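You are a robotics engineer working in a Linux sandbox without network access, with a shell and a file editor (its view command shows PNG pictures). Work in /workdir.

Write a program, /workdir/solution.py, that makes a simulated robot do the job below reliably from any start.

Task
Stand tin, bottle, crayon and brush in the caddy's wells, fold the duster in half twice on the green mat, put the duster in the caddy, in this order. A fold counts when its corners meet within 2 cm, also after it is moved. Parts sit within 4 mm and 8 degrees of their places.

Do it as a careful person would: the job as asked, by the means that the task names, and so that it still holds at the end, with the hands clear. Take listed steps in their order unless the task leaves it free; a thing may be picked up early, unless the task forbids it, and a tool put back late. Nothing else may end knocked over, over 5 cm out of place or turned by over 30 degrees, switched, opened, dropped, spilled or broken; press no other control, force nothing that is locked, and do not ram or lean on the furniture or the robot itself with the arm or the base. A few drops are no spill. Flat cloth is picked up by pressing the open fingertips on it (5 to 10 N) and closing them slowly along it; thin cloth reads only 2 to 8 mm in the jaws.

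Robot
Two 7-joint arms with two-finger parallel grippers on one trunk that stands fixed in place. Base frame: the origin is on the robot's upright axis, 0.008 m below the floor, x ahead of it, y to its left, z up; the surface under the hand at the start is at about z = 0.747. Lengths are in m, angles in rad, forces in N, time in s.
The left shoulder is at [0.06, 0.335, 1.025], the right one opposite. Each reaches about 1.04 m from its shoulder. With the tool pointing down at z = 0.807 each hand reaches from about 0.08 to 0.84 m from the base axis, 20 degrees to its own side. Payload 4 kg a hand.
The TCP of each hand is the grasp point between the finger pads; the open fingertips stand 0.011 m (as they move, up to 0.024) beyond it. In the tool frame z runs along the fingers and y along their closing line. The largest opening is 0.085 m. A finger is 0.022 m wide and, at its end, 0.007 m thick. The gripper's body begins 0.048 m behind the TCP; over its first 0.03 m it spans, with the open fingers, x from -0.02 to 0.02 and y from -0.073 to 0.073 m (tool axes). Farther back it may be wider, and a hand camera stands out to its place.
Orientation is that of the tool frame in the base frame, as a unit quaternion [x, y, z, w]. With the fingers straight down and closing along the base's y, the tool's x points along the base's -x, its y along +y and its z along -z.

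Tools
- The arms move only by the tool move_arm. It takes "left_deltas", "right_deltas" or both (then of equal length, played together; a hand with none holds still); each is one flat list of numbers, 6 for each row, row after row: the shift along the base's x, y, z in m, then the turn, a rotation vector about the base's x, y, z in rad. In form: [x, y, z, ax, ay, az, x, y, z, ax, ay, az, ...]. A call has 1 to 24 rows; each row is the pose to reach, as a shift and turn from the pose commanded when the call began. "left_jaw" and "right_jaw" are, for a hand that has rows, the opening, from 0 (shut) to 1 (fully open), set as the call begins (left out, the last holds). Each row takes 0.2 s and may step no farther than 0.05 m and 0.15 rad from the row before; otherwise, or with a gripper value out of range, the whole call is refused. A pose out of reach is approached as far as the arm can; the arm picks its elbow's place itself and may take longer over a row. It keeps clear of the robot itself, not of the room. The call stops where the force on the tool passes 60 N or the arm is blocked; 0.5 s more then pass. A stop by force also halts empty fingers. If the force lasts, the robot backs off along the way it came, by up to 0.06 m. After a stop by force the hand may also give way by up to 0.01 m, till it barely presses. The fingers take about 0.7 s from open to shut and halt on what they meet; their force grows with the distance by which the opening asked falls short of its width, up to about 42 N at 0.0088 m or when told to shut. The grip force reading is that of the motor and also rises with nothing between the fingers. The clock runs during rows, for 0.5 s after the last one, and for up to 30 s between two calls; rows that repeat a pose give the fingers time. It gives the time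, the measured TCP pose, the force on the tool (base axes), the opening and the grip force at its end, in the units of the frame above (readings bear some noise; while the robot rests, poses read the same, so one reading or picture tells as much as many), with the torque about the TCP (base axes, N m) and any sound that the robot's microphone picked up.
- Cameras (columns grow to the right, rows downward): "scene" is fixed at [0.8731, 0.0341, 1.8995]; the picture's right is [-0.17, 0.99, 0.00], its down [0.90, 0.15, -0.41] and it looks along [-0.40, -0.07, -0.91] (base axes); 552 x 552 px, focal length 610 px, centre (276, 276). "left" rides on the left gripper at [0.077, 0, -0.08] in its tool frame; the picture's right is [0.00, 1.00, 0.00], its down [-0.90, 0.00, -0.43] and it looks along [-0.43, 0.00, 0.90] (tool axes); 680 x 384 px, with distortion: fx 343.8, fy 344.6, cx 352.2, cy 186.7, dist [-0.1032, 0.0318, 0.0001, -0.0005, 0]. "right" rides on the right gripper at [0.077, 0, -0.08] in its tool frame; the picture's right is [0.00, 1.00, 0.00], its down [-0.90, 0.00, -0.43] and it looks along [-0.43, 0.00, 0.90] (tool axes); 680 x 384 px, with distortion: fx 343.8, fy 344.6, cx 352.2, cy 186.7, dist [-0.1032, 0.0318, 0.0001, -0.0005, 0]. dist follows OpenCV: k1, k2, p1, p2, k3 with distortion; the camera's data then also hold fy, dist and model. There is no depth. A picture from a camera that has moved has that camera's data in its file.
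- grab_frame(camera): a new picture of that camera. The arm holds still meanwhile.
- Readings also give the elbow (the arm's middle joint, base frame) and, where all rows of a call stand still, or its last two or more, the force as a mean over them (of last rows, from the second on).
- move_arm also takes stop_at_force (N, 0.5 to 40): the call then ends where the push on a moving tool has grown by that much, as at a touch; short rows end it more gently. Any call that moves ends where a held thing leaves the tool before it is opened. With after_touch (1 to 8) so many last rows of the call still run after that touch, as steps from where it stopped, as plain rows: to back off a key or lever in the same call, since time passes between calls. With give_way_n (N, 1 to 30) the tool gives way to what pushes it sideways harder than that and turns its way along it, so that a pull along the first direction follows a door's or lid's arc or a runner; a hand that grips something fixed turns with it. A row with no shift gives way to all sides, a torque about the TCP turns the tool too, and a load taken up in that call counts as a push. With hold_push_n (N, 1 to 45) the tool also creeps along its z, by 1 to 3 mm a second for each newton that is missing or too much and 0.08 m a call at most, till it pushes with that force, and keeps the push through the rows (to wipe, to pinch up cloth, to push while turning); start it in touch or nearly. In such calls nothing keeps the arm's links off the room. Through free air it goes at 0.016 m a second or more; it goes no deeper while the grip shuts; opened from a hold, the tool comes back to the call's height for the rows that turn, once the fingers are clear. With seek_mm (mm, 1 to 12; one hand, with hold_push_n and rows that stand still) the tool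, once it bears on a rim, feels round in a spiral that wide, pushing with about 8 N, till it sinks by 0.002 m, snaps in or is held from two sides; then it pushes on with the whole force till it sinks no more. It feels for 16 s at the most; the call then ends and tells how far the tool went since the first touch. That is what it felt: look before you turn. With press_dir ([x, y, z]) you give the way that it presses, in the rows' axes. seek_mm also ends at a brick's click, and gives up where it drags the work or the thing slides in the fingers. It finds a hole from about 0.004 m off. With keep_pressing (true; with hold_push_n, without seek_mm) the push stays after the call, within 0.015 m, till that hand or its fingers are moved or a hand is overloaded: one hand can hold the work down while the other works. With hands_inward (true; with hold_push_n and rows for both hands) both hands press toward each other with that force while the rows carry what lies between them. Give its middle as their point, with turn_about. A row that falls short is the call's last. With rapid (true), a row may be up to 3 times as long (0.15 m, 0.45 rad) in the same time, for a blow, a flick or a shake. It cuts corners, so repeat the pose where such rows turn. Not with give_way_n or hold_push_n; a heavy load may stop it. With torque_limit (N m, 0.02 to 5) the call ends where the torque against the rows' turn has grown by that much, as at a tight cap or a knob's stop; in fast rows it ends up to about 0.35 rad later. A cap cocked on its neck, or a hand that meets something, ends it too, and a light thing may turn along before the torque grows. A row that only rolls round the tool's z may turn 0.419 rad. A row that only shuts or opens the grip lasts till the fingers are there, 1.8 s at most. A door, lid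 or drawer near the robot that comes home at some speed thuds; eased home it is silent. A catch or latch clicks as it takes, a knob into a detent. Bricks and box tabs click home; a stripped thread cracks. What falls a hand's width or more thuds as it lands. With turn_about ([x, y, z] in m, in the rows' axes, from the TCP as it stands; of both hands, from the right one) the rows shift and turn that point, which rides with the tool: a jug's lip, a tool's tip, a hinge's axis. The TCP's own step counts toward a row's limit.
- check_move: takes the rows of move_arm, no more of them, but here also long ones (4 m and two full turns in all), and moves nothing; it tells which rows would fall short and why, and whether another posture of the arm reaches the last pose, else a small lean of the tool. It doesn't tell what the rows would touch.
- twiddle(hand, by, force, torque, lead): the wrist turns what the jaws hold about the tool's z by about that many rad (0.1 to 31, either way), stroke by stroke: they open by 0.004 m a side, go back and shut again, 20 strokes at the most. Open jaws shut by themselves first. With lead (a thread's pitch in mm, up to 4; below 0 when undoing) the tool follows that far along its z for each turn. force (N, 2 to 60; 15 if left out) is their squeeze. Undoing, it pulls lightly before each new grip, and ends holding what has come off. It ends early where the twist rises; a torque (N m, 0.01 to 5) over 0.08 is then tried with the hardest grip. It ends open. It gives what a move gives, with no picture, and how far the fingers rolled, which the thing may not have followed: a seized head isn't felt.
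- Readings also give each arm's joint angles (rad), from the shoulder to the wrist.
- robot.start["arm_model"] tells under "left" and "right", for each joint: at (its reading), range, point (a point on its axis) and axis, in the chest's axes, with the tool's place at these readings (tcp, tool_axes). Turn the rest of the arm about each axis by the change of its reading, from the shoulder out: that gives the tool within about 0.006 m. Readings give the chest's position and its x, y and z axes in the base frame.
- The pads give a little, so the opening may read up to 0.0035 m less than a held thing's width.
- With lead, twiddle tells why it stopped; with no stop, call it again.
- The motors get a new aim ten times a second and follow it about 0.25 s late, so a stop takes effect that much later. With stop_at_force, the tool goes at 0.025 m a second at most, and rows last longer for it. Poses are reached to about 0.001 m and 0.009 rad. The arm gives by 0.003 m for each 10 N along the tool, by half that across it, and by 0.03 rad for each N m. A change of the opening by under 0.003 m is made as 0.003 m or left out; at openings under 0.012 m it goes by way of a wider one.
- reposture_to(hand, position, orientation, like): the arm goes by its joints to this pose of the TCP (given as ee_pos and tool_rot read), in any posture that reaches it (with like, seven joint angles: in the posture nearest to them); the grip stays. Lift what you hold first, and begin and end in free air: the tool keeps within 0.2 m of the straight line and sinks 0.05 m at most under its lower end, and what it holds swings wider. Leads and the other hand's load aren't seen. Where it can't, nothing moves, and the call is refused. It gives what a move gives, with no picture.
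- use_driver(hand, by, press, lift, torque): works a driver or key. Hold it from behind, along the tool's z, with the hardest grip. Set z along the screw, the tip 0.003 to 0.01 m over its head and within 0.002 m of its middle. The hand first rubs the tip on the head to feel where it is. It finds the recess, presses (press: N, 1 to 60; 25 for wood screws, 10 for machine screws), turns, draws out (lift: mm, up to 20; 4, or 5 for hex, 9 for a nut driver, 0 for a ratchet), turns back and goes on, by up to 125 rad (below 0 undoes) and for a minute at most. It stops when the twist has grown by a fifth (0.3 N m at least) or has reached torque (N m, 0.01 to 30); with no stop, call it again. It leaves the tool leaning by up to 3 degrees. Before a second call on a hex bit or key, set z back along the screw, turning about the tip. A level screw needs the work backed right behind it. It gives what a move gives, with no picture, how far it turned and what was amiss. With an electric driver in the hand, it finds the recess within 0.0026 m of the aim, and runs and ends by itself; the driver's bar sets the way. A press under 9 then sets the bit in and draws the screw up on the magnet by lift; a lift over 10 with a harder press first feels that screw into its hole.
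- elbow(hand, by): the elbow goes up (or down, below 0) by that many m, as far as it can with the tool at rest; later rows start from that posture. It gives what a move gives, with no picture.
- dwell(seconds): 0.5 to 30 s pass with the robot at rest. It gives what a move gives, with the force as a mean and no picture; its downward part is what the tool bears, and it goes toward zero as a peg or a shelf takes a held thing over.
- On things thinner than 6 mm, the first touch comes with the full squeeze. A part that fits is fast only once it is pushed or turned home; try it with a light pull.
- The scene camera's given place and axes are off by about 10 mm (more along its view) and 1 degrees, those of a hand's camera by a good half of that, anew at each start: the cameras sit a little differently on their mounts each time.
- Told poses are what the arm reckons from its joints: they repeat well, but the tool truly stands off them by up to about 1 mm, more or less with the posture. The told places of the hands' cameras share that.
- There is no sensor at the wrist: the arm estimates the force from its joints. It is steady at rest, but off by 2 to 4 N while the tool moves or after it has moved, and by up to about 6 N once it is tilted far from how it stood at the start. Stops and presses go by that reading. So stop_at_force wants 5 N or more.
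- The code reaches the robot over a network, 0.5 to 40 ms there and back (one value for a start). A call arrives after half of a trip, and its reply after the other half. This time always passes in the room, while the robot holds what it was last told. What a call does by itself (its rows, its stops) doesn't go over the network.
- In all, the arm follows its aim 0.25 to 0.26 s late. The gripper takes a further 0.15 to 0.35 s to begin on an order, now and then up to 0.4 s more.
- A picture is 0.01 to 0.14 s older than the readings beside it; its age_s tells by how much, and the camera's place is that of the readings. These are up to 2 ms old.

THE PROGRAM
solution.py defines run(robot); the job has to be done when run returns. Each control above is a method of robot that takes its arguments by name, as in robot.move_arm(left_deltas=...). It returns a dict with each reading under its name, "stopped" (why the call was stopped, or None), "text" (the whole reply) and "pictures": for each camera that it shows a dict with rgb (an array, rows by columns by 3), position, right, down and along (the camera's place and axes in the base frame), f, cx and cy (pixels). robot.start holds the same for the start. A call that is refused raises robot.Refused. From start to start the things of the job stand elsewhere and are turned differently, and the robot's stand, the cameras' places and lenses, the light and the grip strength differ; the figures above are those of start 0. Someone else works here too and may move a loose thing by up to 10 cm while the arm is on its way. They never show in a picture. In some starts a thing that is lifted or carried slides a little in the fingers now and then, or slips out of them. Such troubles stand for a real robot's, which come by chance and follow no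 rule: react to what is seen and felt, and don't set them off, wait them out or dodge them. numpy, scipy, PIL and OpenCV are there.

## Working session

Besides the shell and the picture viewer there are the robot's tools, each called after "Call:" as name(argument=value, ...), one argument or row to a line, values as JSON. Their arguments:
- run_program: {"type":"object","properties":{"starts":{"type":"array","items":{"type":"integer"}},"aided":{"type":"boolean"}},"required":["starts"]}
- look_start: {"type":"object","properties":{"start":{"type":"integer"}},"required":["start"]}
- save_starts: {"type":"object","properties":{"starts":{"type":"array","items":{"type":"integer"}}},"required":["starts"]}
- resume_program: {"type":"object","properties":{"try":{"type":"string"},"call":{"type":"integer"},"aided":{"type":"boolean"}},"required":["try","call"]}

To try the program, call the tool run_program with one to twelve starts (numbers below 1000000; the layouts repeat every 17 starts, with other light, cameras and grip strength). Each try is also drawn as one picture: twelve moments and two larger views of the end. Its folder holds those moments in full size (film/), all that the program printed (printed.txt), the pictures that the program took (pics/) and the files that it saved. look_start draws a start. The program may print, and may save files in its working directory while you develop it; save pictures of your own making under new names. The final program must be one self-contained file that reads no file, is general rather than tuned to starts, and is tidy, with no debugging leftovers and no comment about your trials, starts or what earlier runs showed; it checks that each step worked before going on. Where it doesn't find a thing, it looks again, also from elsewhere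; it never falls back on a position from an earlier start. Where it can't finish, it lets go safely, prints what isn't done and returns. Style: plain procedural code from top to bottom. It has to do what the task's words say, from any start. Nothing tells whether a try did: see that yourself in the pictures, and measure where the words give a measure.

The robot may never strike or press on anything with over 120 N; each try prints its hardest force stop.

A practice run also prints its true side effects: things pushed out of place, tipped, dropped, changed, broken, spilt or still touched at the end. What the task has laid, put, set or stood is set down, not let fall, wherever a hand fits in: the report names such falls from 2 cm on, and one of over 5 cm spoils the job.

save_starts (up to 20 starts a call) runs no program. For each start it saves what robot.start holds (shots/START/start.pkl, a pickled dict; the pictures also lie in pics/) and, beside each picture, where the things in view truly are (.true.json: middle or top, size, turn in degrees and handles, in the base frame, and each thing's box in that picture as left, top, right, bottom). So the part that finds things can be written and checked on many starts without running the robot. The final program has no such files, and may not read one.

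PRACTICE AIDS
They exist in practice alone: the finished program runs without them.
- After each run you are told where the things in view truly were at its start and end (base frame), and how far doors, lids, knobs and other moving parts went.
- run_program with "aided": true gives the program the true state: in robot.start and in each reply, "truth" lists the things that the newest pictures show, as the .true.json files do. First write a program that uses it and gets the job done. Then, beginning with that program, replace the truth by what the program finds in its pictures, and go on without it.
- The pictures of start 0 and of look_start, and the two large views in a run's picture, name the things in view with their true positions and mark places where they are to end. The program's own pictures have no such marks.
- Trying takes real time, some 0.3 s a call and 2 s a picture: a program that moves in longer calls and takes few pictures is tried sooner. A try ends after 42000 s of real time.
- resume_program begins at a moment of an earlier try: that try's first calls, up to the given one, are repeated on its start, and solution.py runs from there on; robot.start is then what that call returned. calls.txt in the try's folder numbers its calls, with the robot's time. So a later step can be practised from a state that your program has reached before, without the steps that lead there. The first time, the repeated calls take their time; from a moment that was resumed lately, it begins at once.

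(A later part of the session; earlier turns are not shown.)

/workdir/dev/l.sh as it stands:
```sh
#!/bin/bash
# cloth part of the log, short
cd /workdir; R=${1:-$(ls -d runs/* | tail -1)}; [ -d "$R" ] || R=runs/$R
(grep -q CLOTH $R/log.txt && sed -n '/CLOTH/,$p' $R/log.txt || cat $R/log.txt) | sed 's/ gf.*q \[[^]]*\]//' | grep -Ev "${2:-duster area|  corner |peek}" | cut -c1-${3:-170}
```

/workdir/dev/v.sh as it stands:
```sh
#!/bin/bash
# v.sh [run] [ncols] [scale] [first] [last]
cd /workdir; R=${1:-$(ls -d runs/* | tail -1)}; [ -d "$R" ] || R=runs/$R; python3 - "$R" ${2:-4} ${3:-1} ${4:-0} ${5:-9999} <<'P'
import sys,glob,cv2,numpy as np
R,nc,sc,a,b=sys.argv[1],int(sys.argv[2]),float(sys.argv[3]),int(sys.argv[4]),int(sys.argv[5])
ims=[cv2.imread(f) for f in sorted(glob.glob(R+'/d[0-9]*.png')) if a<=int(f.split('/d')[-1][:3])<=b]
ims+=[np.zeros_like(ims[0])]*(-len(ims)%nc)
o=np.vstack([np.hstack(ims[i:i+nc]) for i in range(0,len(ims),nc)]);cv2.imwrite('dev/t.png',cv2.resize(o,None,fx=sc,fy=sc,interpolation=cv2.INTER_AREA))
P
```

```bash
cd /workdir && cat dev/e_sight.py dev/x_dbg.py dev/z_run.py
```

```text
# ---------------------------------------------------------------- seeing the duster

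def choose_workplace():
    """The frame of the square on which the duster is spread: on the mat, clear of the caddy and before the robot."""
    rim = local(S["mat"], placed(S["caddy"], outline(*CADDY_HALF, 0, 0, 0.01)[0]))
    ahead = max(-MAT_HALF[0] + 0.045 + SIDE / 2, local(S["mat"], [0.52, 0.05, 0])[0])
    aside = np.clip(local(S["mat"], [0.5, 0.02, 0])[1], rim[:, 1].max() + 0.06 + SIDE / 2, MAT_HALF[1] - 0.04 - SIDE / 2)
    S["work"] = np.r_[placed(S["mat"], [ahead, aside, 0])[:2], S["mat"][2]]


def duster_outline(views, centre, half):
    """The duster's outline as points 2 mm apart, anticlockwise, and for each whether the mat shows beside it."""
    grid = level_grid(centre, half, 0.001, 0.001)
    cloth, seen = True, False
    for view in views:
        pixels = project(view, grid)
        shows = sample(unhidden(view), pixels) > 0.99
        cloth, seen = cloth & ((sample(colours(view)["cloth"], pixels) > 0.6) | ~shows), seen | shows
    seen &= (np.abs(local(S["mat"], grid)[..., :2]) < MAT_HALF - 0.004).all(-1)
    patch = largest_patch(cv2.morphologyEx((cloth & seen).astype(np.uint8), cv2.MORPH_OPEN, np.ones((3, 3))))
    if patch.sum() < 800:
        return np.zeros((0, 3)), np.zeros(0, bool)
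    column, row = max(cv2.findContours(patch.astype(np.uint8), cv2.RETR_EXTERNAL, cv2.CHAIN_APPROX_NONE)[0], key=len)[:, 0].T
    line = ndimage.gaussian_filter1d(grid[row, column], 1.5, axis=0, mode="wrap")
    run = np.cumsum(np.linalg.norm(line - np.roll(line, 1, 0), axis=1))
    picks = np.searchsorted(run, np.arange(0, run[-1], 0.002))
    return line[picks], cv2.erode(seen.astype(np.uint8), np.ones((5, 5)), borderValue=0)[row, column][picks] > 0


def fit_line(points):
    """A point on the line through these points, its direction along them and how far they stray from it."""
    middle = points.mean(0)
    along = np.linalg.svd(points - middle, full_matrices=False)[2][0]
    along = along * np.sign(along @ (points[-1] - points[0]))
    return middle, along, np.cross(points - middle, along)[:, 2].std()


def find_corners(views, line, clear):
    """The pointed places of an outline, each with its tip, its two sides and how much it looks like a flat corner (0 to 1)."""
    if len(line) < 50:
        return []
    back, ahead = unit(np.roll(line, 12, 0) - line), unit(np.roll(line, -12, 0) - line)
    angles = np.arctan2(np.cross(ahead, back)[:, 2], (ahead * back).sum(1)) % (2 * np.pi)
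    corners = []
    for i in np.flatnonzero((angles < 2.45) & (angles == ndimage.minimum_filter1d(angles, 21, mode="wrap")) & clear):
        arms = [np.take(line, i + way * np.arange(3, min(160, len(line) // 2)), axis=0, mode="wrap") for way in (1, -1)]
        (first, along, stray), (second, other, other_stray) = [fit_line(arm[:17]) for arm in arms]
        angle = np.arctan2(np.cross(along, other)[2], along @ other)
        tip = first + along * np.cross(second - first, other)[2] / max(np.sin(angle), 0.1)
        blunt = np.linalg.norm(tip - line[i])
        tip = tip if blunt < 0.008 else line[i]
        lengths = [next((0.002 * n for n in range(10, len(arm), 3) if fit_line(arm[:n])[2] > 0.0007 + 0.000012 * n), 0.002 * len(arm)) for arm in arms]
        wedge = tip + np.array([a * along + b * other for a in np.arange(0.005, 0.055, 0.0025) for b in np.arange(0.005, 0.06 - a, 0.0025)])
        shades = [sample(cv2.GaussianBlur(contrast_image(view), (0, 0), 1.0), project(view, wedge)) for view in views
                  if sample(unhidden(view), project(view, wedge)).min() > 0.99]
        uneven = np.mean([np.linalg.norm(shade.std(0)) for shade in shades]) if shades else 3.0
        doubt = ((angle - np.pi / 2) / 0.15) ** 2 + (max(stray, other_stray) / 0.0012) ** 2 + (blunt / 0.008) ** 2 + (uneven / 4) ** 2
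        corners.append(dict(tip=tip, index=i, sides=(along, other), lengths=lengths, angle=angle, inward=unit(along + other), rating=1 / (1 + doubt),
                            pointed=1.05 < angle < 1.85 and blunt < 0.006))
        corners[-1]["info"] = (np.degrees(angle), 1000 * max(stray, other_stray), 1000 * blunt, uneven)  # DBG
    return corners


def read_duster(views, centre, half):
    line, clear = duster_outline(views, centre, half)
    area = np.cross(line, np.roll(line, -1, 0))[:, 2].sum() / 2
    sight = dict(views=views, line=line, clear=clear, area=area, corners=find_corners(views, line, clear))
    sketch(sight, centre, half)  # DBG
    return sight


def see_duster(centre):
    """Look down on the duster from both sides, with both hands empty."""
    for _ in range(3):
        poses = {}
        for hand in HANDS:
            yaw = S["work"][2] - SENSE[hand] * np.pi / 2
            place = at_height(centre, 0.35) + 0.14 * heading(yaw)
            poses[hand] = (place, reaching(hand, place, tool_axes(yaw)))
        travel_both(poses, JAW)
        sight = read_duster([look(hand) for hand in HANDS], centre, 0.36)
        if sight["area"] > 0.008 and np.linalg.norm((sight["line"].mean(0) - centre)[:2]) < 0.13:
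            S["heap"] = np.zeros((0, 3))
            return sight
        if sight["area"] <= 0.008:
            note_duster(survey("left"))
        centre = (sight["line"] if sight["area"] > 0.008 else np.vstack([S["heap"], centre])).mean(0)
    raise RuntimeError("the duster was not found")


import pickle, time, sys
PICS = []
NAMES = {'tin': 'wax tin', 'bottle': 'oil bottle', 'crayon': 'filler crayon', 'brush': 'buffing brush'}
np.set_printoptions(suppress=True, linewidth=200)
def keep(view, reply):
    f = sys._getframe(2); tags = []
    while f is not None and len(tags) < 3: tags.append(f.f_code.co_name); f = f.f_back
    PICS.append(dict(view, truth=reply.get('truth'), tag='<'.join(tags), t=S['now']['time'], S={k: (dict(v) if isinstance(v, dict) else v) for k, v in S.items() if k not in ('robot', 'now', 'truth')}))
    for t in reply.get('truth') or []:
        S.setdefault('truth', {})[t['name'] + ('' if 'centre' in t else ' top')] = t
def tr(name, key=None):
    t = S.get('truth', {}).get(NAMES.get(name, name))
    if t is None: return np.nan if key else ''
    return np.array(t[key]) if key else ' '.join(str(t[k]) for k in ('centre', 'yaw', 'tilt', 'own_corners', 'lies_open') if k in t)
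def save():
    pickle.dump(PICS, open('pics.pkl', 'wb'))
def say(tag, h):
    n = S['now']
    extra = [l for l in n['text'].split('\n') if not l.startswith(('left_', 'right_', 'time', 'chest', 'left joints', 'right joints'))]
    print(tag, n['time'], h, n[h + '_ee_pos'], 'F', n[h + '_ft_force'], 'w', n[h + '_gripper_width'], 'gf', n[h + '_gripper_force'], 'q', np.round(n[h + '_joint angles'], 1).tolist(), [e[:150] for e in extra] or '')
_print = print
LOG = open('log.txt', 'w')
def print(*a):
    _print('%3d' % len(PICS), *a, file=LOG, flush=True)

MOVES = open('moves.txt', 'w')
def trace(paths):
    n = S['now']
    for h in paths: _print(len(PICS), n['time'], h, n[h + '_ee_pos'], np.round(n[h + '_joint angles'], 1).tolist(), n[h + '_ft_force'], n[h + '_gripper_width'], file=MOVES, flush=True)

def ortho(views, centre, half, n=360):
    g = level_grid(centre, half, 2 * half / n, 0.001)[:n, :n][::-1, ::-1]
    num = den = 0
    for k, v in enumerate(views):
        px = project(v, g); w = (sample(unhidden(v), px) + 1e-3) * sample(np.ones(v['rgb'].shape[:2]), px) * (1 if k == 0 else 1e-2)
        num = num + sample(v['rgb'], px) * w[..., None]; den = den + w[..., None]
    a = np.ascontiguousarray((num / np.maximum(den, 1e-9)).astype(np.uint8))
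    return a, lambda p: (int((centre[1] + half - p[1]) / (2 * half) * n - .5), int((centre[0] + half - p[0]) / (2 * half) * n - .5))
def sketch(s, centre, half):
    if half > .3 and len(s['line']): centre = (s['line'].max(0) + s['line'].min(0)) / 2; half = max(.13, np.ptp(s['line'], axis=0).max() / 2 + .03)
    a, px = ortho(s['views'], centre, half)
    for p in s['line'][::2]: cv2.circle(a, px(p), 0, (0, 255, 255))
    for c in s['corners']: cv2.circle(a, px(c['tip']), 3, (255, 0, 0)); cv2.putText(a, '%d' % (100 * c['rating']), px(c['tip']), 0, .45, (255, 255, 255))
    oc = tr('duster', 'own_corners')
    if np.ndim(oc):
        for p in oc: cv2.drawMarker(a, px(p), (0, 0, 255), cv2.MARKER_CROSS, 7)
        for c in s['corners']:
            if c['rating'] > .08: print('      corner', c['tip'][:2].round(3), 'r %.2f' % c['rating'], np.round(c['info'], 1), np.round(c['lengths'], 2), 'd %.0f' % (1000 * np.linalg.norm(oc - c['tip'], axis=1).min()))
    print('  duster area %.4f' % s['area'], tr('duster'))
    cv2.putText(a, str(len(PICS)), (3, 14), 0, .5, (255, 255, 255))
    cv2.imwrite('d%03d.png' % len(PICS), a[..., ::-1])
def peek():
    a = look('scene')['rgb']; a = cv2.resize(a[60:500, 80:520], (360, 360), interpolation=cv2.INTER_AREA)
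    print('  peek', [opening(h) for h in HANDS], tr('duster'))
    cv2.putText(a, str(len(PICS)), (3, 14), 0, .5, (255, 255, 255)); cv2.imwrite('d%03d.png' % len(PICS), a[..., ::-1])
def resume(robot, run):
    S.clear(); S.update(pickle.load(open('/workdir/runs/%s/pics.pkl' % run, 'rb'))[-1]['S']); S.update(robot=robot, now=robot.start); S.setdefault('grip', {})
def corners_now(tag):
    peek(); c = tr('duster', 'own_corners')
    print(tag, 'sides', np.linalg.norm(c - np.roll(c, -1, 0), axis=1).round(3))
def snap(hand, p, half=0.06):
    v = look(hand); c = project(v, p); r = int(half * v['f'] / np.linalg.norm(p - v['position']))
    a = cv2.getRectSubPix(v['rgb'], (2 * r, 2 * r), (float(c[0]), float(c[1]))); a = cv2.resize(a, (360, 360), interpolation=cv2.INTER_CUBIC)
    cv2.putText(a, str(len(PICS)), (3, 14), 0, .5, (255, 255, 255)); cv2.imwrite('d%03d.png' % len(PICS), a[..., ::-1])


def run(robot):
    S.clear()
    S.update(robot=robot, now=robot.start, table=TABLE_GUESS, poses={}, grip={},
             mount={camera: np.zeros(6) for camera in HANDS + ("scene",)})
    try:
        learn_bench()
        for name in THINGS:
            stand_thing(name)
        choose_workplace()
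        print('CLOTH', S["work"].round(3))
        tips = spread_duster()
    except RuntimeError as e:
        print('FAILED', e); _print('FAILED', e)
    finally:
        save()
```

```bash
cd /workdir && cat dev/f_spread.py
```

```text
# ---------------------------------------------------------------- handling cloth

def tip_pose(spot, height, axes, width=0.0):
    """The tool pose whose fingertips are over the spot, their lowest edge at this height."""
    dip = np.abs(axes[2, :2]) @ [0.011, 0.007 + width / 2]
    return at_height(spot, height + dip) - tip_reach(width) * axes[:, 2], axes


def reaching_pose(hand, spot, height, axes):
    """As tip_pose with shut fingers, the tool leaning as far as the arm needs."""
    leaned = [outward(hand, spot, lean) @ axes for lean in sorted(np.arange(-10, 20) * 0.05, key=abs)]
    poses = [tip_pose(spot, height, each) for each in leaned]
    return next((pose for pose in poses if in_reach(hand, *pose) and in_reach(hand, pose[0] + 0.03 * UP, pose[1])), poses[0])


def standing(hands, by=0.0):
    return {hand: [(tool_pose(hand)[0] + by, tool_pose(hand)[1])] for hand in hands}


def hands_for(first, second):
    """The hands that reach these two places without crossing."""
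    return HANDS if bearing(first + [0.2, 0, 0]) > bearing(second + [0.2, 0, 0]) else HANDS[::-1]


def pinch_axes(hand, spot, yaw, later=0.0):
    """Tool axes that put both fingertips on the spot, closing across `yaw`, with wrist room for a `later` turn; or None."""
    points, choices = obstacles(None), []
    for each in (yaw, yaw + np.pi):
        twist = wrap(each - bearing(spot - SHOULDER[hand]))
        twist = max(abs(twist), abs(twist + later))
        for lean in np.arange(-6, 7) * 0.1:
            place, axes = tip_pose(spot, 0.0, tool_axes(each, lean), PINCH)
            if in_reach(hand, place, axes) and in_reach(hand, place + 0.11 * UP, axes) and clearance(place, axes, PINCH, points) > 0.004:
                choices.append((abs(lean) + 0.1 * twist + (twist > 2.5) + 0.2 * SENSE[hand] * axes[1, 0], axes))
    return min(choices, key=lambda choice: choice[0], default=(0, None))[1]


def holds_cloth(hand):
    return 0.0012 < opening(hand) < 0.02


def pinch(grips, width=PINCH, thickness=0.002):
    """Press the open fingertips on the cloth at each hand's (spot, axes), close them along it and lift a little.

    Tells whether the hands hold it."""
    for height, speed in ((0.03, 0.15), (0.003 + thickness, 0.05)):
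        if not move(speed=speed, jaws=dict.fromkeys(grips, width),
                    **{hand: [tip_pose(spot, height, axes, width)] for hand, (spot, axes) in grips.items()}):
            return False
    move(wait=4, **PRESS, **standing(grips))
    move(wait=6, jaws=dict.fromkeys(grips, 0.0), **PRESS, **standing(grips))
    move(speed=0.05, wait=1, **standing(grips, 0.012 * UP))
    print('   pinched', {hand: (grips[hand][0][:2].round(3), opening(hand)) for hand in grips})  # DBG
    return all(map(holds_cloth, grips))


def release(hands):
    """Open the fingers a little where they are, and draw them back from the cloth."""
    move(jaws=dict.fromkeys(hands, 0.03), wait=4, **standing(hands))
    move(speed=0.12, **{hand: [(tool_pose(hand)[0] - 0.03 * tool_pose(hand)[1][:, 2] + 0.02 * UP, tool_pose(hand)[1])] for hand in hands})


def unpinch(hands):
    """Press the pinched cloth on the mat and open the fingers along it, which draws the pinched ridge flat."""
    poses = {}
    for hand in hands:
        place, axes = tool_pose(hand)
        spot = place + tip_reach(0) * axes[:, 2]
        poses[hand] = [tip_pose(spot, 0.004, tool_axes(bearing(axes[:, 0]), np.arcsin(axes[2, 0])))]
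    if all(in_reach(hand, *poses[hand][0]) for hand in hands) and move(speed=0.05, **poses):
        move(wait=3, **PRESS, **standing(hands))
        move(wait=4, jaws=dict.fromkeys(hands, PINCH), **PRESS, **standing(hands))
        move(**standing(hands, 0.04 * UP))
    else:
        release(hands)


def lay_out(ends, aims, direction, length, roll=0.0, floor=0.0):
    """Lift the pinched cloth till this length of it hangs, and draw it down along `direction` so that the hands end at `ends`.

    `aims` are the bearings that the hands' grips are to have, `roll` is how far the fingertips point back at the end."""
    run, top = length + 0.08, floor + length + 0.025

    def pose(hand, gone, height, part=0.0):
        axes = turn(part * roll * np.cross(UP, direction)) @ tool_axes(aims[hand] + S["grip"][hand])
        return reaching_pose(hand, ends[hand] - (run - gone) * direction, floor + height, axes)

    lifts = {}
    for hand in ends:
        place, axes = tool_pose(hand)
        lifts[hand] = [reaching_pose(hand, place, 0.8 * top, tool_axes(split_turn(axes)[0])), pose(hand, 0.0, length + 0.025)]
    if not move(speed=0.14, wait=4, **lifts) or not all(map(holds_cloth, ends)):
        return False
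    drops = [(0.02, length + 0.005), (0.08, length - 0.02), (0.08 + 0.5 * length, 0.5 * length, 0.5), (run - 0.015, 0.024, 0.9), (run, 0.009, 1.0)]
    return move(speed=0.1, wait=1, **{hand: [pose(hand, *drop) for drop in drops] for hand in ends}) and all(map(holds_cloth, ends))


def touch_pose(hand, spot, height):
    """The tool pose that has the shut fingertips at this height over the spot, with the camera on the hand's own side."""
    return reaching_pose(hand, spot, height, tool_axes(S["work"][2] - SENSE[hand] * np.pi / 2))


def drag(ways):
    """Press the shut fingertips on the cloth and draw it over the mat; `ways` has a start and an end for each hand."""
    starts = {hand: [touch_pose(hand, way[0], height) for height in (0.05, 0.02, 0.01, 0.004)] for hand, way in ways.items()}
    if move(speed=0.15, jaws=dict.fromkeys(ways, 0.0), **starts):
        move(wait=3, **PRESS, **standing(ways))
        move(speed=0.06, **PRESS, **{hand: [touch_pose(hand, way[1], 0.0015)] for hand, way in ways.items()})
    move(speed=0.12, **standing(ways, 0.045 * UP))


# ---------------------------------------------------------------- spreading the duster

def see_closely(hand, spot):
    """The duster's outline round a spot, from above it."""
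    yaw = S["work"][2] - SENSE[hand] * np.pi / 2
    travel(hand, *touch_pose(hand, spot - 0.02 * heading(yaw), 0.16), JAW)
    return read_duster([look(hand)], spot, 0.14)


def corner_toward(sight, out):
    """The corner at which the outline reaches farthest along `out`, or None where it ends blunt."""
    farthest = (sight["line"] @ out).max(initial=-1)
    pointed = [corner for corner in sight["corners"] if corner["pointed"] and corner["tip"] @ out > farthest - 0.008 and corner["inward"] @ out < -0.85]
    return max(pointed, key=lambda corner: corner["rating"], default=None)


def blunt_end(sight, out):
    """The middle of the fold at which the outline ends along `out`, and the depth of the flap that such a fold hides."""
    line = sight["line"]
    end = line[line @ out > (line @ out).max() - 0.01]
    return end.mean(0), np.clip(np.ptp(end @ np.cross(UP, out)) / 2 - 0.005, 0.015, 0.06)


def open_corner(hand, near, out):
    """Look where a corner should point along `out`; roll it out if it is tucked under. Gives the corner, or None."""
    for attempt in range(4):
        sight = see_closely(hand, near)
        corner = corner_toward(sight, out)
        if corner or attempt == 3 or sight["area"] < 0.003:
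            return corner
        near, depth = blunt_end(sight, out)
        behind, way = near - (depth + 0.022) * out, (2 * depth + 0.035) * out
        print('   untuck', attempt, near.round(3), round(depth, 3))  # DBG
        axes = pinch_axes(hand, behind - 0.02 * out, bearing(out) + np.pi / 2)
        if attempt == 1 and axes is not None and pinch({hand: (behind - 0.02 * out, axes)}):
            move(speed=0.06, **{hand: [tip_pose(behind - 0.02 * out - part * way, height, axes) for part, height in ((0.1, 0.02 + depth), (0.7, 0.008), (1, 0.004))]})
            unpinch([hand])
        else:
            drag({hand: (behind, behind - way)})
        snap(hand, behind - 0.5 * way, 0.1)  # DBG
        drag({hand: (near - 0.018 * out - way, near - 0.008 * out)})


def take_corner(hand, corner, aim):
    """Look closely at a corner and pinch it; `aim` is the bearing that it is to point in later. Tells whether the hand has it."""
    close = [each for each in see_closely(hand, corner["tip"])["corners"] if np.linalg.norm(each["tip"] - corner["tip"]) < 0.035]
    if not close:
        return False
    seen = min(close, key=lambda each: np.linalg.norm(each["tip"] - corner["tip"]))
    return take_cloth(hand, seen["tip"] + 0.032 * seen["inward"], bearing(-seen["inward"]), aim)


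def take_cloth(hand, spot, ridge, aim, width=PINCH, thickness=0.002):
    """Pinch a ridge with this bearing at the spot; `aim` is the bearing that it is to have later."""
    axes = pinch_axes(hand, spot, ridge, wrap(aim - ridge))
    if axes is None or not travel(hand, *tip_pose(spot, 0.11, axes), width):
        return False
    S["grip"][hand] = split_turn(axes)[0] - ridge
    return pinch({hand: (spot, axes)}, width, thickness)


def lay_by_corners(way):
    """Lay the duster, held by two neighbouring corners, on the workplace: `way` is 1 to end far from the robot, -1 near it."""
    work, inset = S["work"], SIDE / 2 - 0.03
    ends = {hand: placed(work, [way * inset, -SENSE[hand] * inset, 0]) for hand in HANDS}
    aims = {hand: bearing(ends[hand] - at_height(work, 0)) for hand in HANDS}
    return lay_out(ends, aims, way * heading(work[2]), SIDE - 0.03)


def open_out(corner):
    """Hang the duster by a corner, then by that and the hem opposite, then by two neighbouring corners, laying it down each time."""
    work = S["work"]
    park("right")
    aim, end, length = work[2] + 0.8, placed(work, [0.18, 0.16, 0]), np.sqrt(2) * SIDE - 0.04
    if not (take_corner("left", corner, aim) and lay_out({"left": end}, {"left": aim}, heading(aim), length)):
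        return False
    peek()  # DBG
    opposite = open_corner("right", end - length * heading(aim), -heading(aim))
    if not opposite:
        return False
    hem, across = opposite["sides"][0], np.cross(UP, opposite["sides"][0])
    between = (SIDE - 0.11) * hem + (SIDE - 0.07) * across
    aims = {"left": work[2] + np.pi / 2, "right": work[2] + np.pi / 2 + bearing(hem) - bearing(between)}
    ends = {hand: placed(work, [0.14, -SENSE[hand] * (np.linalg.norm(between) / 2 + 0.004), 0]) for hand in HANDS}
    if not (take_cloth("right", opposite["tip"] + 0.08 * hem + 0.02 * across, bearing(hem), aims["right"])
            and lay_out(ends, aims, heading(work[2]), 0.74 * SIDE)):
        return False
    peek()  # DBG
    unpinch(["right"])
    neighbour = open_corner("right", placed(work, [0.14 - 0.72 * SIDE, 0, 0]), -heading(work[2] - 0.12))
    return (bool(neighbour) and take_cloth("right", neighbour["tip"] + 0.032 * neighbour["inward"], bearing(-neighbour["inward"]), work[2] - 0.75 * np.pi)
            and lay_by_corners(-1))


def put_down():
    """Lower what the hands still hold of the duster onto the mat, and let go."""
    holding = [hand for hand in HANDS if holds_cloth(hand)]
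    poses = {}
    for hand in holding:
        place, axes = tool_pose(hand)
        spot = placed(S["work"], np.clip(local(S["work"], place + tip_reach(0) * axes[:, 2]), -0.18, 0.18))
        poses[hand] = [reaching_pose(hand, spot, 0.012, tool_axes(split_turn(axes)[0]))]
    if holding:
        move(speed=0.12, **poses)
        unpinch(holding)


def diagonals(sight):
    """The four directions in which the corners of a nearly open duster should point, anticlockwise."""
    angle = np.radians(cv2.minAreaRect((1000 * sight["line"][:, :2]).astype(np.float32))[2])
    return [heading(angle + np.pi / 4 + quarter * np.pi / 2) for quarter in range(4)]


def pull_flat(tips, outs, first):
    """Draw two opposite corners to where those of a flat square would lie."""
    ways = {}
    for hand, k in zip(hands_for(tips[first], tips[first + 2]), (first, first + 2)):
        ways[hand] = (tips[k] - 0.03 * outs[k], tips.mean(0) + (SIDE / np.sqrt(2) - 0.028) * outs[k])
    travel_both({hand: touch_pose(hand, ways[hand][0], 0.12) for hand in HANDS}, 0.0)
    drag(ways)


def spread_duster():
    """Get the duster to lie open and flat on the mat. Gives its four corners, anticlockwise."""
    centre, pulls = S["heap"].mean(0) if len(S["heap"]) else at_height(S["work"], 0), 0
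    for round_ in range(16):
        sight = see_duster(centre)
        centre, outs = sight["line"].mean(0), diagonals(sight)
        corners = [corner_toward(sight, out) for out in outs]
        print('ROUND', round_, S["now"]["time"], [bool(c) for c in corners])  # DBG
        if sight["area"] > 0.72 * SIDE ** 2 and all(corners):
            tips = np.array([corner["tip"] for corner in corners])
            sides = np.linalg.norm(tips - np.roll(tips, 1, 0), axis=1)
            spans = np.linalg.norm(tips[:2] - tips[2:], axis=1)
            print('   sides', sides.round(3), spans.round(3))  # DBG
            if sides.min() > SIDE - 0.005 or pulls > 1:
                return tips
            for first in np.argsort(spans):
                pull_flat(tips, outs, first)
            pulls += 1
        elif sight["area"] > 0.72 * SIDE ** 2:
            out = outs[corners.index(None)]
            near = blunt_end(sight, out)[0]
            hand = hands_for(near, centre)[0]
            park(other_hand(hand))
            if not open_corner(hand, near, out):
                raise RuntimeError("a corner would not open")
        else:
            if round_ > 1:
                raise RuntimeError("the duster would not open")
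            open_out(max(sight["corners"], key=lambda corner: corner["rating"]))
            put_down()
            centre = at_height(S["work"], 0)
    raise RuntimeError("the duster would not lie flat")
```

```bash
cd /workdir && cat dev/d_stand.py
```

```text
# ---------------------------------------------------------------- getting to know the bench

def look_from(hand, target, distance, aside=0.0, lean=0.0):
    """A picture of the target, with the camera turned `aside` from the arm's own direction."""
    travel(hand, *viewpoint(hand, target, distance, bearing(target - SHOULDER[hand]) + aside, lean), JAW)
    return look(hand)


def survey(hand, round_=0):
    """Pictures from high up that together show the mat; each round looks from other places."""
    park(other_hand(hand))
    places = placed(S["mat"], [[-0.14 + 0.07 * (round_ % 2), y, 0] for y in (0.15, -0.12)])
    return [look_from(hand, place, 0.46, S["mat"][2] - bearing(place - SHOULDER[hand]) + 0.4 * round_, 0.3) for place in places]


def locate_caddy(views):
    """Find the caddy in these pictures or in new ones, and then in one from right above it."""
    for round_ in range(3):
        rough = rough_caddy(views)
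        for _ in range(2):
            if rough is not None:
                view = look_from("right", at_height(rough, CADDY_TOP), 0.38, 0.5 * round_, 0.3)
                frame = find_caddy(view)
                if frame is not None:
                    S["caddy"] = frame
                    return view
                rough = rough_caddy([view])
        views = survey("right", round_)
    raise RuntimeError("the caddy was not found")


def feel_table():
    """The mat's height from a light touch on the tray's floor, or None."""
    park("left")
    spot = placed(S["caddy"], TRAY + (TRAY_FLOOR + tip_reach(0) + 0.012) * UP)
    spot -= 0.05 * heading(bearing(spot - SHOULDER["right"]))
    travel("right", spot, reaching("right", spot + 0.1 * UP, tool_axes(0.0)), 0.0)
    touched = not shift("right", -0.024 * UP, speed=0.012, stop_at_force=6)
    height = tool_pose("right")[0][2] - tip_reach(0) + 0.0005 - TRAY_FLOOR
    return height if touched and abs(height - S["table"]) < 0.008 else None


def learn_bench():
    """Find mat, caddy and things, and work out how the cameras sit on the hands."""
    move(jaws={hand: JAW for hand in HANDS}, wait=2,
         **{hand: [(np.array([0.56, -0.23 * SENSE[hand], 1.16]), tool_axes(0, 0.45))] for hand in HANDS})
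    overview = [look(hand) for hand in HANDS]
    S["mat"] = find_mat(overview)
    if S["mat"] is None:
        S["mat"] = find_mat(overview + [look("scene")])
    if S["mat"] is None:
        raise RuntimeError("the green mat was not found")
    for round_ in range(3):
        park("left")
        views = [locate_caddy(overview)]
        views += [look_from("right", placed(S["caddy"], [0, y, CADDY_TOP]), 0.25, aside + 0.2 * round_)
                  for y, aside in ((0.09, -1.6), (-0.03, -0.2), (0.09, 1.1), (0.05, 2.3))]
        park("right")
        views += [look_from("left", at_height(S["caddy"], CADDY_TOP), 0.33, aside + 0.2 * round_) for aside in (1.3, 0, -1.6)]
        frame = calibrate(views, S["caddy"])
        if frame is not None:
            break
        S["mount"] = {camera: np.zeros(6) for camera in S["mount"]}
        S["table"] = TABLE_GUESS
    else:
        raise RuntimeError("the cameras could not be checked against the caddy")
    S["caddy"] = frame
    print('cal0', S["caddy"].round(4), round(S["table"], 4))  # DBG
    frame = calibrate(views, frame, feel_table())
    S["caddy"] = S["caddy"] if frame is None else frame
    S["mat"] = find_mat(overview)
    print('cal', S["caddy"].round(4), round(S["table"], 4), S["mat"].round(3), tr('caddy'))  # DBG
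    views = overview + survey("right")
    for name, thing in THINGS.items():
        S["poses"][name] = next(iter(likely_places(views[1:], thing, False)), None)
    note_duster(views)


def note_duster(views):
    """Remember where the duster lies, so that the fingers keep off it."""
    grid = level_grid(S["mat"], 0.55, 0.004, 0.008)
    on_mat = (np.abs(local(S["mat"], grid)[..., :2]) < MAT_HALF).all(-1)
    patch = largest_patch(ndimage.binary_opening((colour_map(views, "yellow", grid)[0] > 0.7) & on_mat, np.ones((2, 2))))
    heights = np.minimum(ndimage.distance_transform_edt(patch) * 0.006, 0.05)
    S["heap"] = (grid + heights[..., None] * UP)[::2, ::2][patch[::2, ::2]]


# ---------------------------------------------------------------- standing the things in their wells

def well_place(name, height):
    return placed(S["caddy"], [THINGS[name]["well"], WELL_ROW, height])


def obstacles(name):
    """Points on the other things, the caddy and the duster."""
    points = [body(THINGS[other], pose) for other, pose in S["poses"].items() if other != name and pose is not None]
    caddy = [outline(*CADDY_HALF, 0, z, 0.008)[0] for z in (0.01, CADDY_TOP - 0.002)]
    caddy += [[[x, y, CADDY_TOP - 0.002] for x in np.linspace(-0.11, 0.11, 23) for y in (0.078, 0.1, 0.125)]]
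    return np.vstack(points + [placed(S["caddy"], np.vstack(caddy)), S["heap"]])


def clearance(place, axes, width, points):
    """How far the gripper and its camera stay from these points."""
    tip, inner = tip_reach(width), width / 2
    own = (points - place) @ axes
    own[:, 1] = np.abs(own[:, 1])
    boxes = np.array([[[-0.011, inner - 0.008, tip - 0.016], [0.011, inner + 0.010, tip]],
                      [[-0.012, inner - 0.008, tip - 0.036], [0.012, inner + 0.018, tip - 0.016]],
                      [[-0.02, 0.0, -0.08], [0.02, max(inner + 0.034, 0.062), tip - 0.05]],
                      [[-0.02, inner, tip - 0.05], [0.02, inner + 0.034, tip - 0.036]],
                      [[-0.047, 0.0, -0.3], [0.047, 0.064, -0.07]],
                      [[0.04, 0.0, -0.18], [0.11, 0.04, -0.068]]])[:, :, None]
    return np.linalg.norm(np.maximum(np.maximum(boxes[:, 0] - own, own - boxes[:, 1]), 0), axis=-1).min()


def grips(thing, pose, lean):
    """The tool poses with this lean that hold the thing by two opposite sides, as (place, axes, width)."""
    top, radius = thing["profile"][-1][0], max(row[1] for row in thing["profile"])
    upright = abs(pose[1][2, 2]) > 0.7
    if any(thing["core"]):
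        yaws = bearing(pose[1][:, 0]) + np.pi / 2 * np.array([0, 1, 2, 3] if upright else [1, 3])
    else:
        yaws = np.arange(24) * np.pi / 12 if upright else bearing(pose[1][:, 2]) + np.array([0, np.pi])
    for yaw in yaws:
        axes = tool_axes(yaw, lean)
        width = 2 * (radius + np.abs(axes[:, 1] @ pose[1])[:2] @ thing["core"])
        dip = 0.011 * abs(np.sin(lean))
        if top > 0.04:
            spot, beyond = pose[0] + 0.039 * pose[1][:, 2], 0.010
        else:
            spot, beyond = pose[0] + (0.0205 + dip * upright) * pose[1][:, 2], 0.0045
        lowest = body(thing, pose)[:, 2].min() + 0.0015
        spot[2] += max(0, lowest - (spot[2] - beyond * np.cos(lean) - dip))
        yield spot + (beyond - tip_reach(width)) * axes[:, 2], axes, width


def merit(hand, place, axes, width, points):
    """How good a tool pose is for taking or leaving a thing; below 0 it can't be used."""
    if not (in_reach(hand, place, axes) and in_reach(hand, place + 0.09 * UP, axes)):
        return -1.0
    room = min(clearance(place - back * axes[:, 2], axes, width, points) for back in (0, 0.02, 0.05))
    twist = abs(arm_angles(hand, place, axes)[3])
    return 1 + min(room, 0.012) / 0.004 - 0.03 * twist ** 2 - 0.6 * (twist > 2.4)


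def plan_carry(hand, name, pose, goal, tips=(0.0,), yaws=np.arange(24) * np.pi / 12):
    """The best way to take the thing and leave its lowest middle at the goal, tipped by one of `tips`.

    Gives (merit, tool pose that takes it, width, tool pose that leaves it), or None."""
    thing, points, best = THINGS[name], obstacles(name), None
    for tip in tips:
        for lean in ((0, 0.15, 0.3, 0.45, 0.6) if tip == 0 else (-0.4, -0.55)):
            for place, axes, width in grips(thing, pose, lean):
                taking = merit(hand, place, axes, width + 0.02, points) - abs(lean)
                tipped = turn(tip * axes[:, 1])
                if taking < 0 or best and taking + 4 < best[0] or tip and (tipped @ pose[1])[2, 2] < pose[1][2, 2] + 0.9:
                    continue
                for yaw in yaws:
                    spin = turn([0, 0, yaw - bearing((tipped @ pose[1])[:, 0])]) @ tipped
                    hanging = (body(thing, pose) - place) @ spin.T
                    end = goal - np.r_[(spin @ (middle_of(thing, pose) - place))[:2], hanging[:, 2].min()]
                    leaving = merit(hand, end, spin @ axes, width + 0.012, points[points[:, 2] > goal[2] + 0.014])
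                    if leaving > 0 and (best is None or taking + leaving > best[0]):
                        best = (taking + leaving, (place, axes), width, (end, spin @ axes))
    return best


def free_places(name, near):
    """Places on the mat in both hands' reach with room round them, the nearest first."""
    places = level_grid([0.48, 0.0], 0.2, 0.04, 0).reshape(-1, 3)
    places = places[(np.abs(local(S["mat"], places)[:, :2]) < MAT_HALF - 0.06).all(1) & (ground(places) == 0)]
    room = np.linalg.norm((places[:, None] - obstacles(name))[..., :2], axis=-1).min(1)
    return places[np.argsort(0.1 * np.linalg.norm(places - near, axis=1) - np.minimum(room, 0.10))]


def plan_step(name, pose):
    """The next carry that brings the thing nearer to standing in its well, as (hand, plan, whether it ends in the well)."""
    thing = THINGS[name]
    if pose[1][2, 2] > 0.7:
        yaws = S["caddy"][2] + np.pi / 2 + (np.array([0, np.pi]) if any(thing["core"]) else np.arange(24) * np.pi / 12)
        for hand in HANDS[::-1]:
            plan = plan_carry(hand, name, pose, well_place(name, WELL_FLOOR), yaws=yaws)
            if plan:
                return hand, plan, True
    goals = free_places(name, pose[0])[:2]
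    for tip in (np.pi / 2, 0.0):
        yaws = np.arange(24) * np.pi / 12 if tip else np.arange(-2, 3) * 0.25 - np.pi / 2
        plans = [(hand, plan_carry(hand, name, pose, goal, (tip,), yaws), False) for hand in HANDS for goal in goals]
        if any(each[1] for each in plans):
            return max((each for each in plans if each[1]), key=lambda each: each[1][0])
    raise RuntimeError(f"the {name} is out of reach")


def look_at_thing(name, near, aside=-1.1):
    hand = "right" if np.linalg.norm((near - SHOULDER["right"])[:2]) < 0.85 else "left"
    park(other_hand(hand))
    return look_from(hand, at_height(near, 0.03), 0.22, aside)


def locate_thing(name):
    """The thing's pose from a close look; where it is not as last seen, search the whole mat for it."""
    thing, last = THINGS[name], S["poses"][name]
    if last is not None:
        view = look_at_thing(name, middle_of(thing, last))
        pose = spot_thing(view, thing, middle_of(thing, last))
        if pose:
            return pose
    for round_ in range(3):
        views = survey(HANDS[round_ != 1], round_)
        note_duster(views)
        for fallen in (False, True):
            for guess in likely_places(views, thing, fallen):
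                near = middle_of(thing, guess)
                view = look_at_thing(name, near, (-1.1, 1.1, 0.0)[round_])
                pose = spot_thing(view, thing, near)
                if pose:
                    return pose
    raise RuntimeError(f"the {name} was not found")


def take_thing(hand, name, grip, width):
    """Close the fingers on the thing, unless it is no longer where it was seen."""
    thing, (place, axes) = THINGS[name], grip
    clear = body(thing, S["poses"][name])[:, 2].max() + 0.04 - place[2]
    if not travel(hand, place - clear / -axes[2, 2] * axes[:, 2], axes, width + 0.02):
        return False
    for final in (False, True):
        rating, pose = rate_thing(look(hand), thing, S["poses"][name])
        off = pose[0] - S["poses"][name][0]
        print('   take', round(rating, 2), (off * 1000).round(1), (1000 * (middle_of(thing, pose) - tr(name, 'centre'))).round(1))  # DBG
        if rating < 0.15 or np.linalg.norm(off) > 0.005:
            return False
        S["poses"][name], place = pose, place + off
        if not final and not go(hand, place, axes, speed=0.025, stop_at_force=10, wait=1):
            return False
    set_jaw(hand, width - 0.007)
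    return abs(opening(hand) - width) < 0.004


def in_hand(hand, held):
    """The pose of a thing that lies at `held` in the tool's frame."""
    place, axes = tool_pose(hand)
    return place + axes @ held[0], axes @ held[1]


def in_tool(hand, pose):
    place, axes = tool_pose(hand)
    return (pose[0] - place) @ axes, axes.T @ pose[1]


def seen_in_hand(view, hand, thing, held):
    """Where the thing shows in the fingers, which let it slide down and turn a little between them; None if it doesn't."""
    (foot, axes), across = in_hand(hand, held), tool_pose(hand)[1][:, 1]
    level = unit(np.cross(UP, across))
    frame = np.column_stack([level, across, np.cross(level, across)])
    fits = []
    for slide in (0.0, -0.004, 0.004, 0.008, 0.012, 0.016, 0.02, 0.024):
        pose, share = fit_thing(view, thing, (foot + slide * frame[:, 2], axes),
                                np.array([0.0005, 0.0003, 0.002, 0.004, 0.02, 0.015]), frame, (6, 3, 2.5))
        fits.append((share - 2 * abs(slide) - 0.5 * np.linalg.norm(pose[1][:, 2] - axes[:, 2]), pose))
        if share > 0.92:
            break
    share, pose = max(fits, key=lambda fit: fit[0])
    print('   in hand', round(share, 2), len(fits), (1000 * (in_tool(hand, pose)[0] - held[0])).round(1), np.degrees(Rotation.from_matrix(in_tool(hand, pose)[1] @ held[1].T).as_rotvec()).round(1))  # DBG
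    return in_tool(hand, pose) if share > 0.5 else None


def lower_thing(hand, held, height):
    """Lower the held thing till it bears, and give the height of its foot then."""
    shift(hand, (S["table"] + height - 0.004 - in_hand(hand, held)[0][2]) * UP, speed=0.012, stop_at_force=6)
    return in_hand(hand, held)[0][2] - S["table"]


def insert_thing(hand, name, held, width, first_sight):
    """Line the held thing up with its well and lower it in. Tells whether it went down to the well's floor."""
    thing = THINGS[name]
    for attempt in range(4):
        view = look(hand)
        frame, share = fit_caddy(view, S["caddy"], 8)
        print('   caddy', round(share, 2), (1000 * (frame - S["caddy"])).round(1))  # DBG
        sight = seen_in_hand(view, hand, thing, held)
        if share < 0.4 or abs(opening(hand) - width) > 0.004:
            return False
        S["caddy"] = frame
        if sight and (first_sight is None or np.linalg.norm(body(thing, sight) - body(thing, first_sight), axis=1).max() > 0.0012):
            held = first_sight = sight
        foot, axes = in_hand(hand, held)
        print('   held err', (1000 * (middle_of(thing, (foot, axes)) - tr(name, 'centre'))).round(1), 'tilt', np.degrees(np.arccos(min(1, axes[2, 2]))).round(1), tr(name, 'tilt'))  # DBG
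        spin = turn(np.cross(axes[:, 2], UP))
        if any(thing["core"]):
            spin = turn([0, 0, wrap(frame[2] + np.pi / 2 - bearing((spin @ axes)[:, 0]), np.pi)]) @ spin
        axes = spin @ tool_pose(hand)[1]
        settle(hand, well_place(name, CADDY_TOP + 0.003) - axes @ held[0], axes)
        height = lower_thing(hand, held, WELL_FLOOR)
        print('   lowered', round(height, 4))  # DBG
        if height > CADDY_TOP + 0.002:
            foot, axes = in_hand(hand, held)
            held, height = in_tool(hand, (at_height(foot, CADDY_TOP), axes)), CADDY_TOP
        elif height > WELL_FLOOR + 0.005 and attempt > 0:
            shift(hand, 0.0, wait=5, hold_push_n=6, seek_mm=3 + attempt, press_dir=[0, 0, -1])
            height = in_hand(hand, held)[0][2] - S["table"]
            say('   seek %.4f' % height, hand)  # DBG
        if height < WELL_FLOOR + 0.005:
            return True
        shift(hand, (CADDY_TOP + 0.006 - height) * UP, speed=0.05, wait=1)
    return False


def passing_height(thing, held, width, mark, points):
    """The least height of the TCP at which the hand and the held thing pass over these points at a waymark."""
    place, axes = pose_at(mark)
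    camera = [[0.11, y, -0.068] for y in (-0.04, 0.04)]
    hull = np.vstack([body(thing, held), camera] + finger_parts(width)) @ axes.T
    gaps = np.linalg.norm((points - place)[:, :2], axis=1)[:, None] - np.linalg.norm(hull[:, :2], axis=1)
    return 0.013 + (points[:, 2:] - hull[:, 2])[gaps < 0.018].max(initial=S["table"] - hull[:, 2].min())


def carry_thing(hand, name, held, end, above):
    """Carry the held thing to `above` over the tool pose `end`, by a low way that bends round what is tall."""
    points = obstacles(name)
    first, last = waymarks(hand, [end])
    parts = np.linspace(0, 1, 3 + int(max(np.linalg.norm((last - first)[:3]) / 0.016, np.linalg.norm((last - first)[3:]) / 0.1)))
    side = np.r_[heading(bearing(last - first) + np.pi / 2), np.zeros(4)]
    ways = [first + np.outer(parts, last - first) + np.outer(np.sin(np.pi * parts), bow * side) for bow in (0, -0.05, 0.05, -0.1, 0.1)]
    costs = []
    for way in ways:
        needed = np.array([passing_height(THINGS[name], held, opening(hand), mark, points) for mark in way])
        needed[[0, -1]] = np.maximum(needed[[0, -1]], [first[2] + 0.01, last[2] + above])
        way[:, 2] = (needed - 0.6 * np.linalg.norm(way[:, None, :2] - way[:, :2], axis=-1)).max(1)
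        length = np.linalg.norm(np.diff(way[:, :3], axis=0), axis=1).sum()
        usable = (np.abs(local(S["mat"], way[:, :3])[:, :2]) < MAT_HALF - 0.04).all() and all(in_reach(hand, *pose_at(mark)) for mark in way)
        costs.append(length * (way[:, 2].mean() - min(first[2], last[2])) + (not usable) * (1 + (way is not ways[0])))
    way = ways[np.argmin(costs)]
    return move(speed=0.12, wait=1, **{hand: [pose_at(mark) for mark in way]})


def let_go(hand, width):
    """Open the fingers a little and draw them back."""
    set_jaw(hand, width + 0.012, wait=3)
    shift(hand, -0.055 * tool_pose(hand)[1][:, 2] + 0.01 * UP, speed=0.1)


def check_caddy(target):
    """A close picture of this place on the caddy (in its own frame), which is looked for anew if it has moved."""
    park("left")
    for _ in range(3):
        view = look_from("right", placed(S["caddy"], target), 0.26, -0.6)
        frame, share = fit_caddy(view, S["caddy"], 14)
        if share > 0.55:
            S["caddy"] = frame
            return view
        locate_caddy([view])
    raise RuntimeError("the caddy was lost from sight")


def is_seated(view, name):
    """Whether the picture shows the thing standing on the floor of its well."""
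    thing = dict(THINGS[name], sunk=CADDY_TOP - WELL_FLOOR)
    home = (well_place(name, WELL_FLOOR), turn([0, 0, S["caddy"][2] + np.pi / 2]))
    pose, share = fit_thing(view, thing, home, np.array([0.001, 0.001, 0.0003, 0.01, 0.01, 0.02]), reaches=(4, 2.5, 2.5))
    score = likeness(view, thing, pose[0][None], pose[1])[0][0]
    top = pose[0] + (shape(thing)[0][-1][0] * [0.6, 0.6, 1]) @ pose[1].T
    coloured = sample(colours(view)[thing["profile"][-1][2]], project(view, top)).mean()
    print('   seated?', name, round(share, 2), round(score, 2), round(coloured, 2), (1000 * (pose[0] - home[0])).round(1), tr(name))  # DBG
    seated = share > 0.6 and score > 0.12 and coloured > 0.4 and np.linalg.norm(pose[0] - home[0]) < 0.0045 and pose[1][2, 2] > np.cos(0.14)
    if seated:
        S["poses"][name] = pose
    return seated


def stand_thing(name):
    """Stand one thing in its well; one that has fallen is first stood up on the mat."""
    thing = THINGS[name]
    for _ in range(10):
        pose = S["poses"][name] = locate_thing(name)
        hand, (_, grip, width, end), to_well = plan_step(name, pose)
        print(name, S["now"]["time"], hand, to_well, 'merit', round(_, 2), 'lean', np.linalg.norm(split_turn(grip[1])[1]).round(2), 'yaws', round(split_turn(grip[1])[0], 2), round(split_turn(end[1])[0], 2))  # DBG
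        park(other_hand(hand))
        if not take_thing(hand, name, grip, width):
            let_go(hand, width + 0.008)
            continue
        grip, held = tool_pose(hand), in_tool(hand, S["poses"][name])
        squared = turn(np.cross(held[1][:, 2], unit(held[1][:, 2] * [1, 0, 1]))) @ held[1]
        held = (middle_of(thing, held) * [1, 0, 1] - middle_of(thing, (0, squared)), squared)
        sight = seen_in_hand(look(hand), hand, thing, held)
        arrived = carry_thing(hand, name, held, end, CADDY_TOP - WELL_FLOOR + 0.015)
        done = arrived and to_well and insert_thing(hand, name, held, width, sight)
        if not done and opening(hand) > width - 0.005:
            if to_well or not arrived:
                spare = free_places(name, grip[0])[0] - np.r_[middle_of(thing, pose)[:2], body(thing, pose)[:, 2].min()]
                end = (grip[0] + spare, grip[1])
                carry_thing(hand, name, held, end, 0.015)
            go(hand, end[0] + 0.02 * UP, end[1], speed=0.08)
            shift(hand, -0.026 * UP, speed=0.012, stop_at_force=6)
        S["poses"][name] = in_hand(hand, held)
        let_go(hand, width)
        if to_well and is_seated(check_caddy([thing["well"] / 2, WELL_ROW - 0.02, CADDY_TOP]), name):
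            return
    raise RuntimeError(f"the {name} would not go into its well")
```

```bash
cd /workdir && cat dev/y1.py; ls runs | tail -20; dev/v.sh 025_start0 5 0.8; dev/l.sh 025_start0 | head -60; cat start0/pics/*true* 2>/dev/null | head -50; ls shots | head -30
```

```text
def tip_pose(point, axes):
    return point - tip_reach(0) * axes[:, 2], axes
def pinch_all(grips, width):
    def at(h): return {hand: [(at_height(spot, h + 0.011 * abs(axes[2, 0])) - tip_reach(width) * axes[:, 2], axes)] for hand, (spot, axes) in grips.items()}
    still = lambda: {hand: [tool_pose(hand)] for hand in grips}
    move(speed=0.15, jaws={hand: width for hand in grips}, **at(0.03)); move(speed=0.05, **at(0.006))
    move(wait=4, hold_push_n=7, press_dir=[0, 0, -1], **still())
    move(wait=6, hold_push_n=7, press_dir=[0, 0, -1], jaws={hand: 0 for hand in grips}, **still())
    move(speed=0.05, wait=1, **{hand: [(tool_pose(hand)[0] + 0.012 * UP, tool_pose(hand)[1])] for hand in grips})
    print('pinched', [opening(h) for h in grips], tr('duster'))

def drape(grips, ends, d, L, roll):
    run = L + 0.08
    def at(pts): return {hand: [tip_pose(at_height(ends[hand] - (run - g) * d, z), turn(a * np.cross(-d, UP)) @ axes) for g, z, a in pts] for hand, (spot, axes) in grips.items()}
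    move(speed=0.1, **{hand: [tip_pose(at_height(spot, L + 0.025), axes)] for hand, (spot, axes) in grips.items()})
    move(speed=0.1, wait=3, **at([(0, L + 0.025, 0)])); peek()
    move(speed=0.1, **at([(0.02, L + 0.005, 0), (0.08, L - 0.02, 0), (0.08 + 0.5 * L, 0.52 * L, 0.5 * roll), (run - 0.02, 0.028, 0.9 * roll), (run, 0.014, roll)])); peek()
    release(list(grips))
def run(robot):
    resume(robot, '013_start10')
    try:
        W = S["work"]; u = heading(W[2]); v = heading(W[2] + np.pi / 2)
        look('left'); FR, NR, NL, FL = tr('duster', 'own_corners'); NR = FR + NL - FL
        along = unit(FL - FR); o = np.cross(along, UP)
        grips = {"left": ((FL + NL) / 2 - 0.035 * along, tool_axes(bearing(along))), "right": ((FR + NR) / 2 + 0.035 * along, tool_axes(bearing(-along)))}
        travel_both({h: tip_pose(at_height(g[0], 0.11), g[1]) for h, g in grips.items()}, 0.045)
        pinch_all(grips, 0.045)
        drape(grips, {h: g[0] - 0.05 * o for h, g in grips.items()}, -o, 0.132, 0.5)
        s = see_duster((NL + NR) / 2 + 0.17 * o)
        line = s["line"]; F = line.mean(0)
        grips = {"left": (F, tool_axes(bearing(o)))}
        park('right')
        travel('left', *tip_pose(at_height(F, 0.11), grips['left'][1]), 0.05)
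        pinch_all(grips, 0.05)
        drape(grips, {'left': F - 0.08 * along}, -along, 0.13, 0.5)
        s = see_duster(F)
    except RuntimeError as e:
        print('FAILED', e); _print('FAILED', e)
    finally:
        save()
011_start7
011_start8
011_start9
012_start10
013_start10
014_start10
015_start10
016_start10
017_start10
018_start10
019_start10
020_start10
021_start10
022_start10
023_start10
024_start10
025_start0
025_start12
025_start3
025_start9
 36 CLOTH [ 0.52   0.033 -0.022]
 38 ROUND 0 196.3 [False, True, True, False]
 39    pinched {'left': (array([0.403, 0.146]), 0.0021)}
 41    pinched {'right': (array([ 0.478, -0.066]), 0.0017)}
 43    untuck 0 [0.454 0.038 0.748] 0.016
 45    pinched {'right': (array([0.454, 0.053]), 0.0021)}
 47 ROUND 1 323.6 [True, True, True, False]
 48    untuck 0 [0.643 0.145 0.748] 0.022
 50    untuck 1 [0.65  0.157 0.748] 0.021
 50    pinched {'left': (array([0.604, 0.114]), 0.0021)}
 52    untuck 2 [0.682 0.173 0.748] 0.019
 54 FAILED a corner would not open
0
1
10
11
12
13
14
15
16
2
3
4
5
6
7
8
9
```

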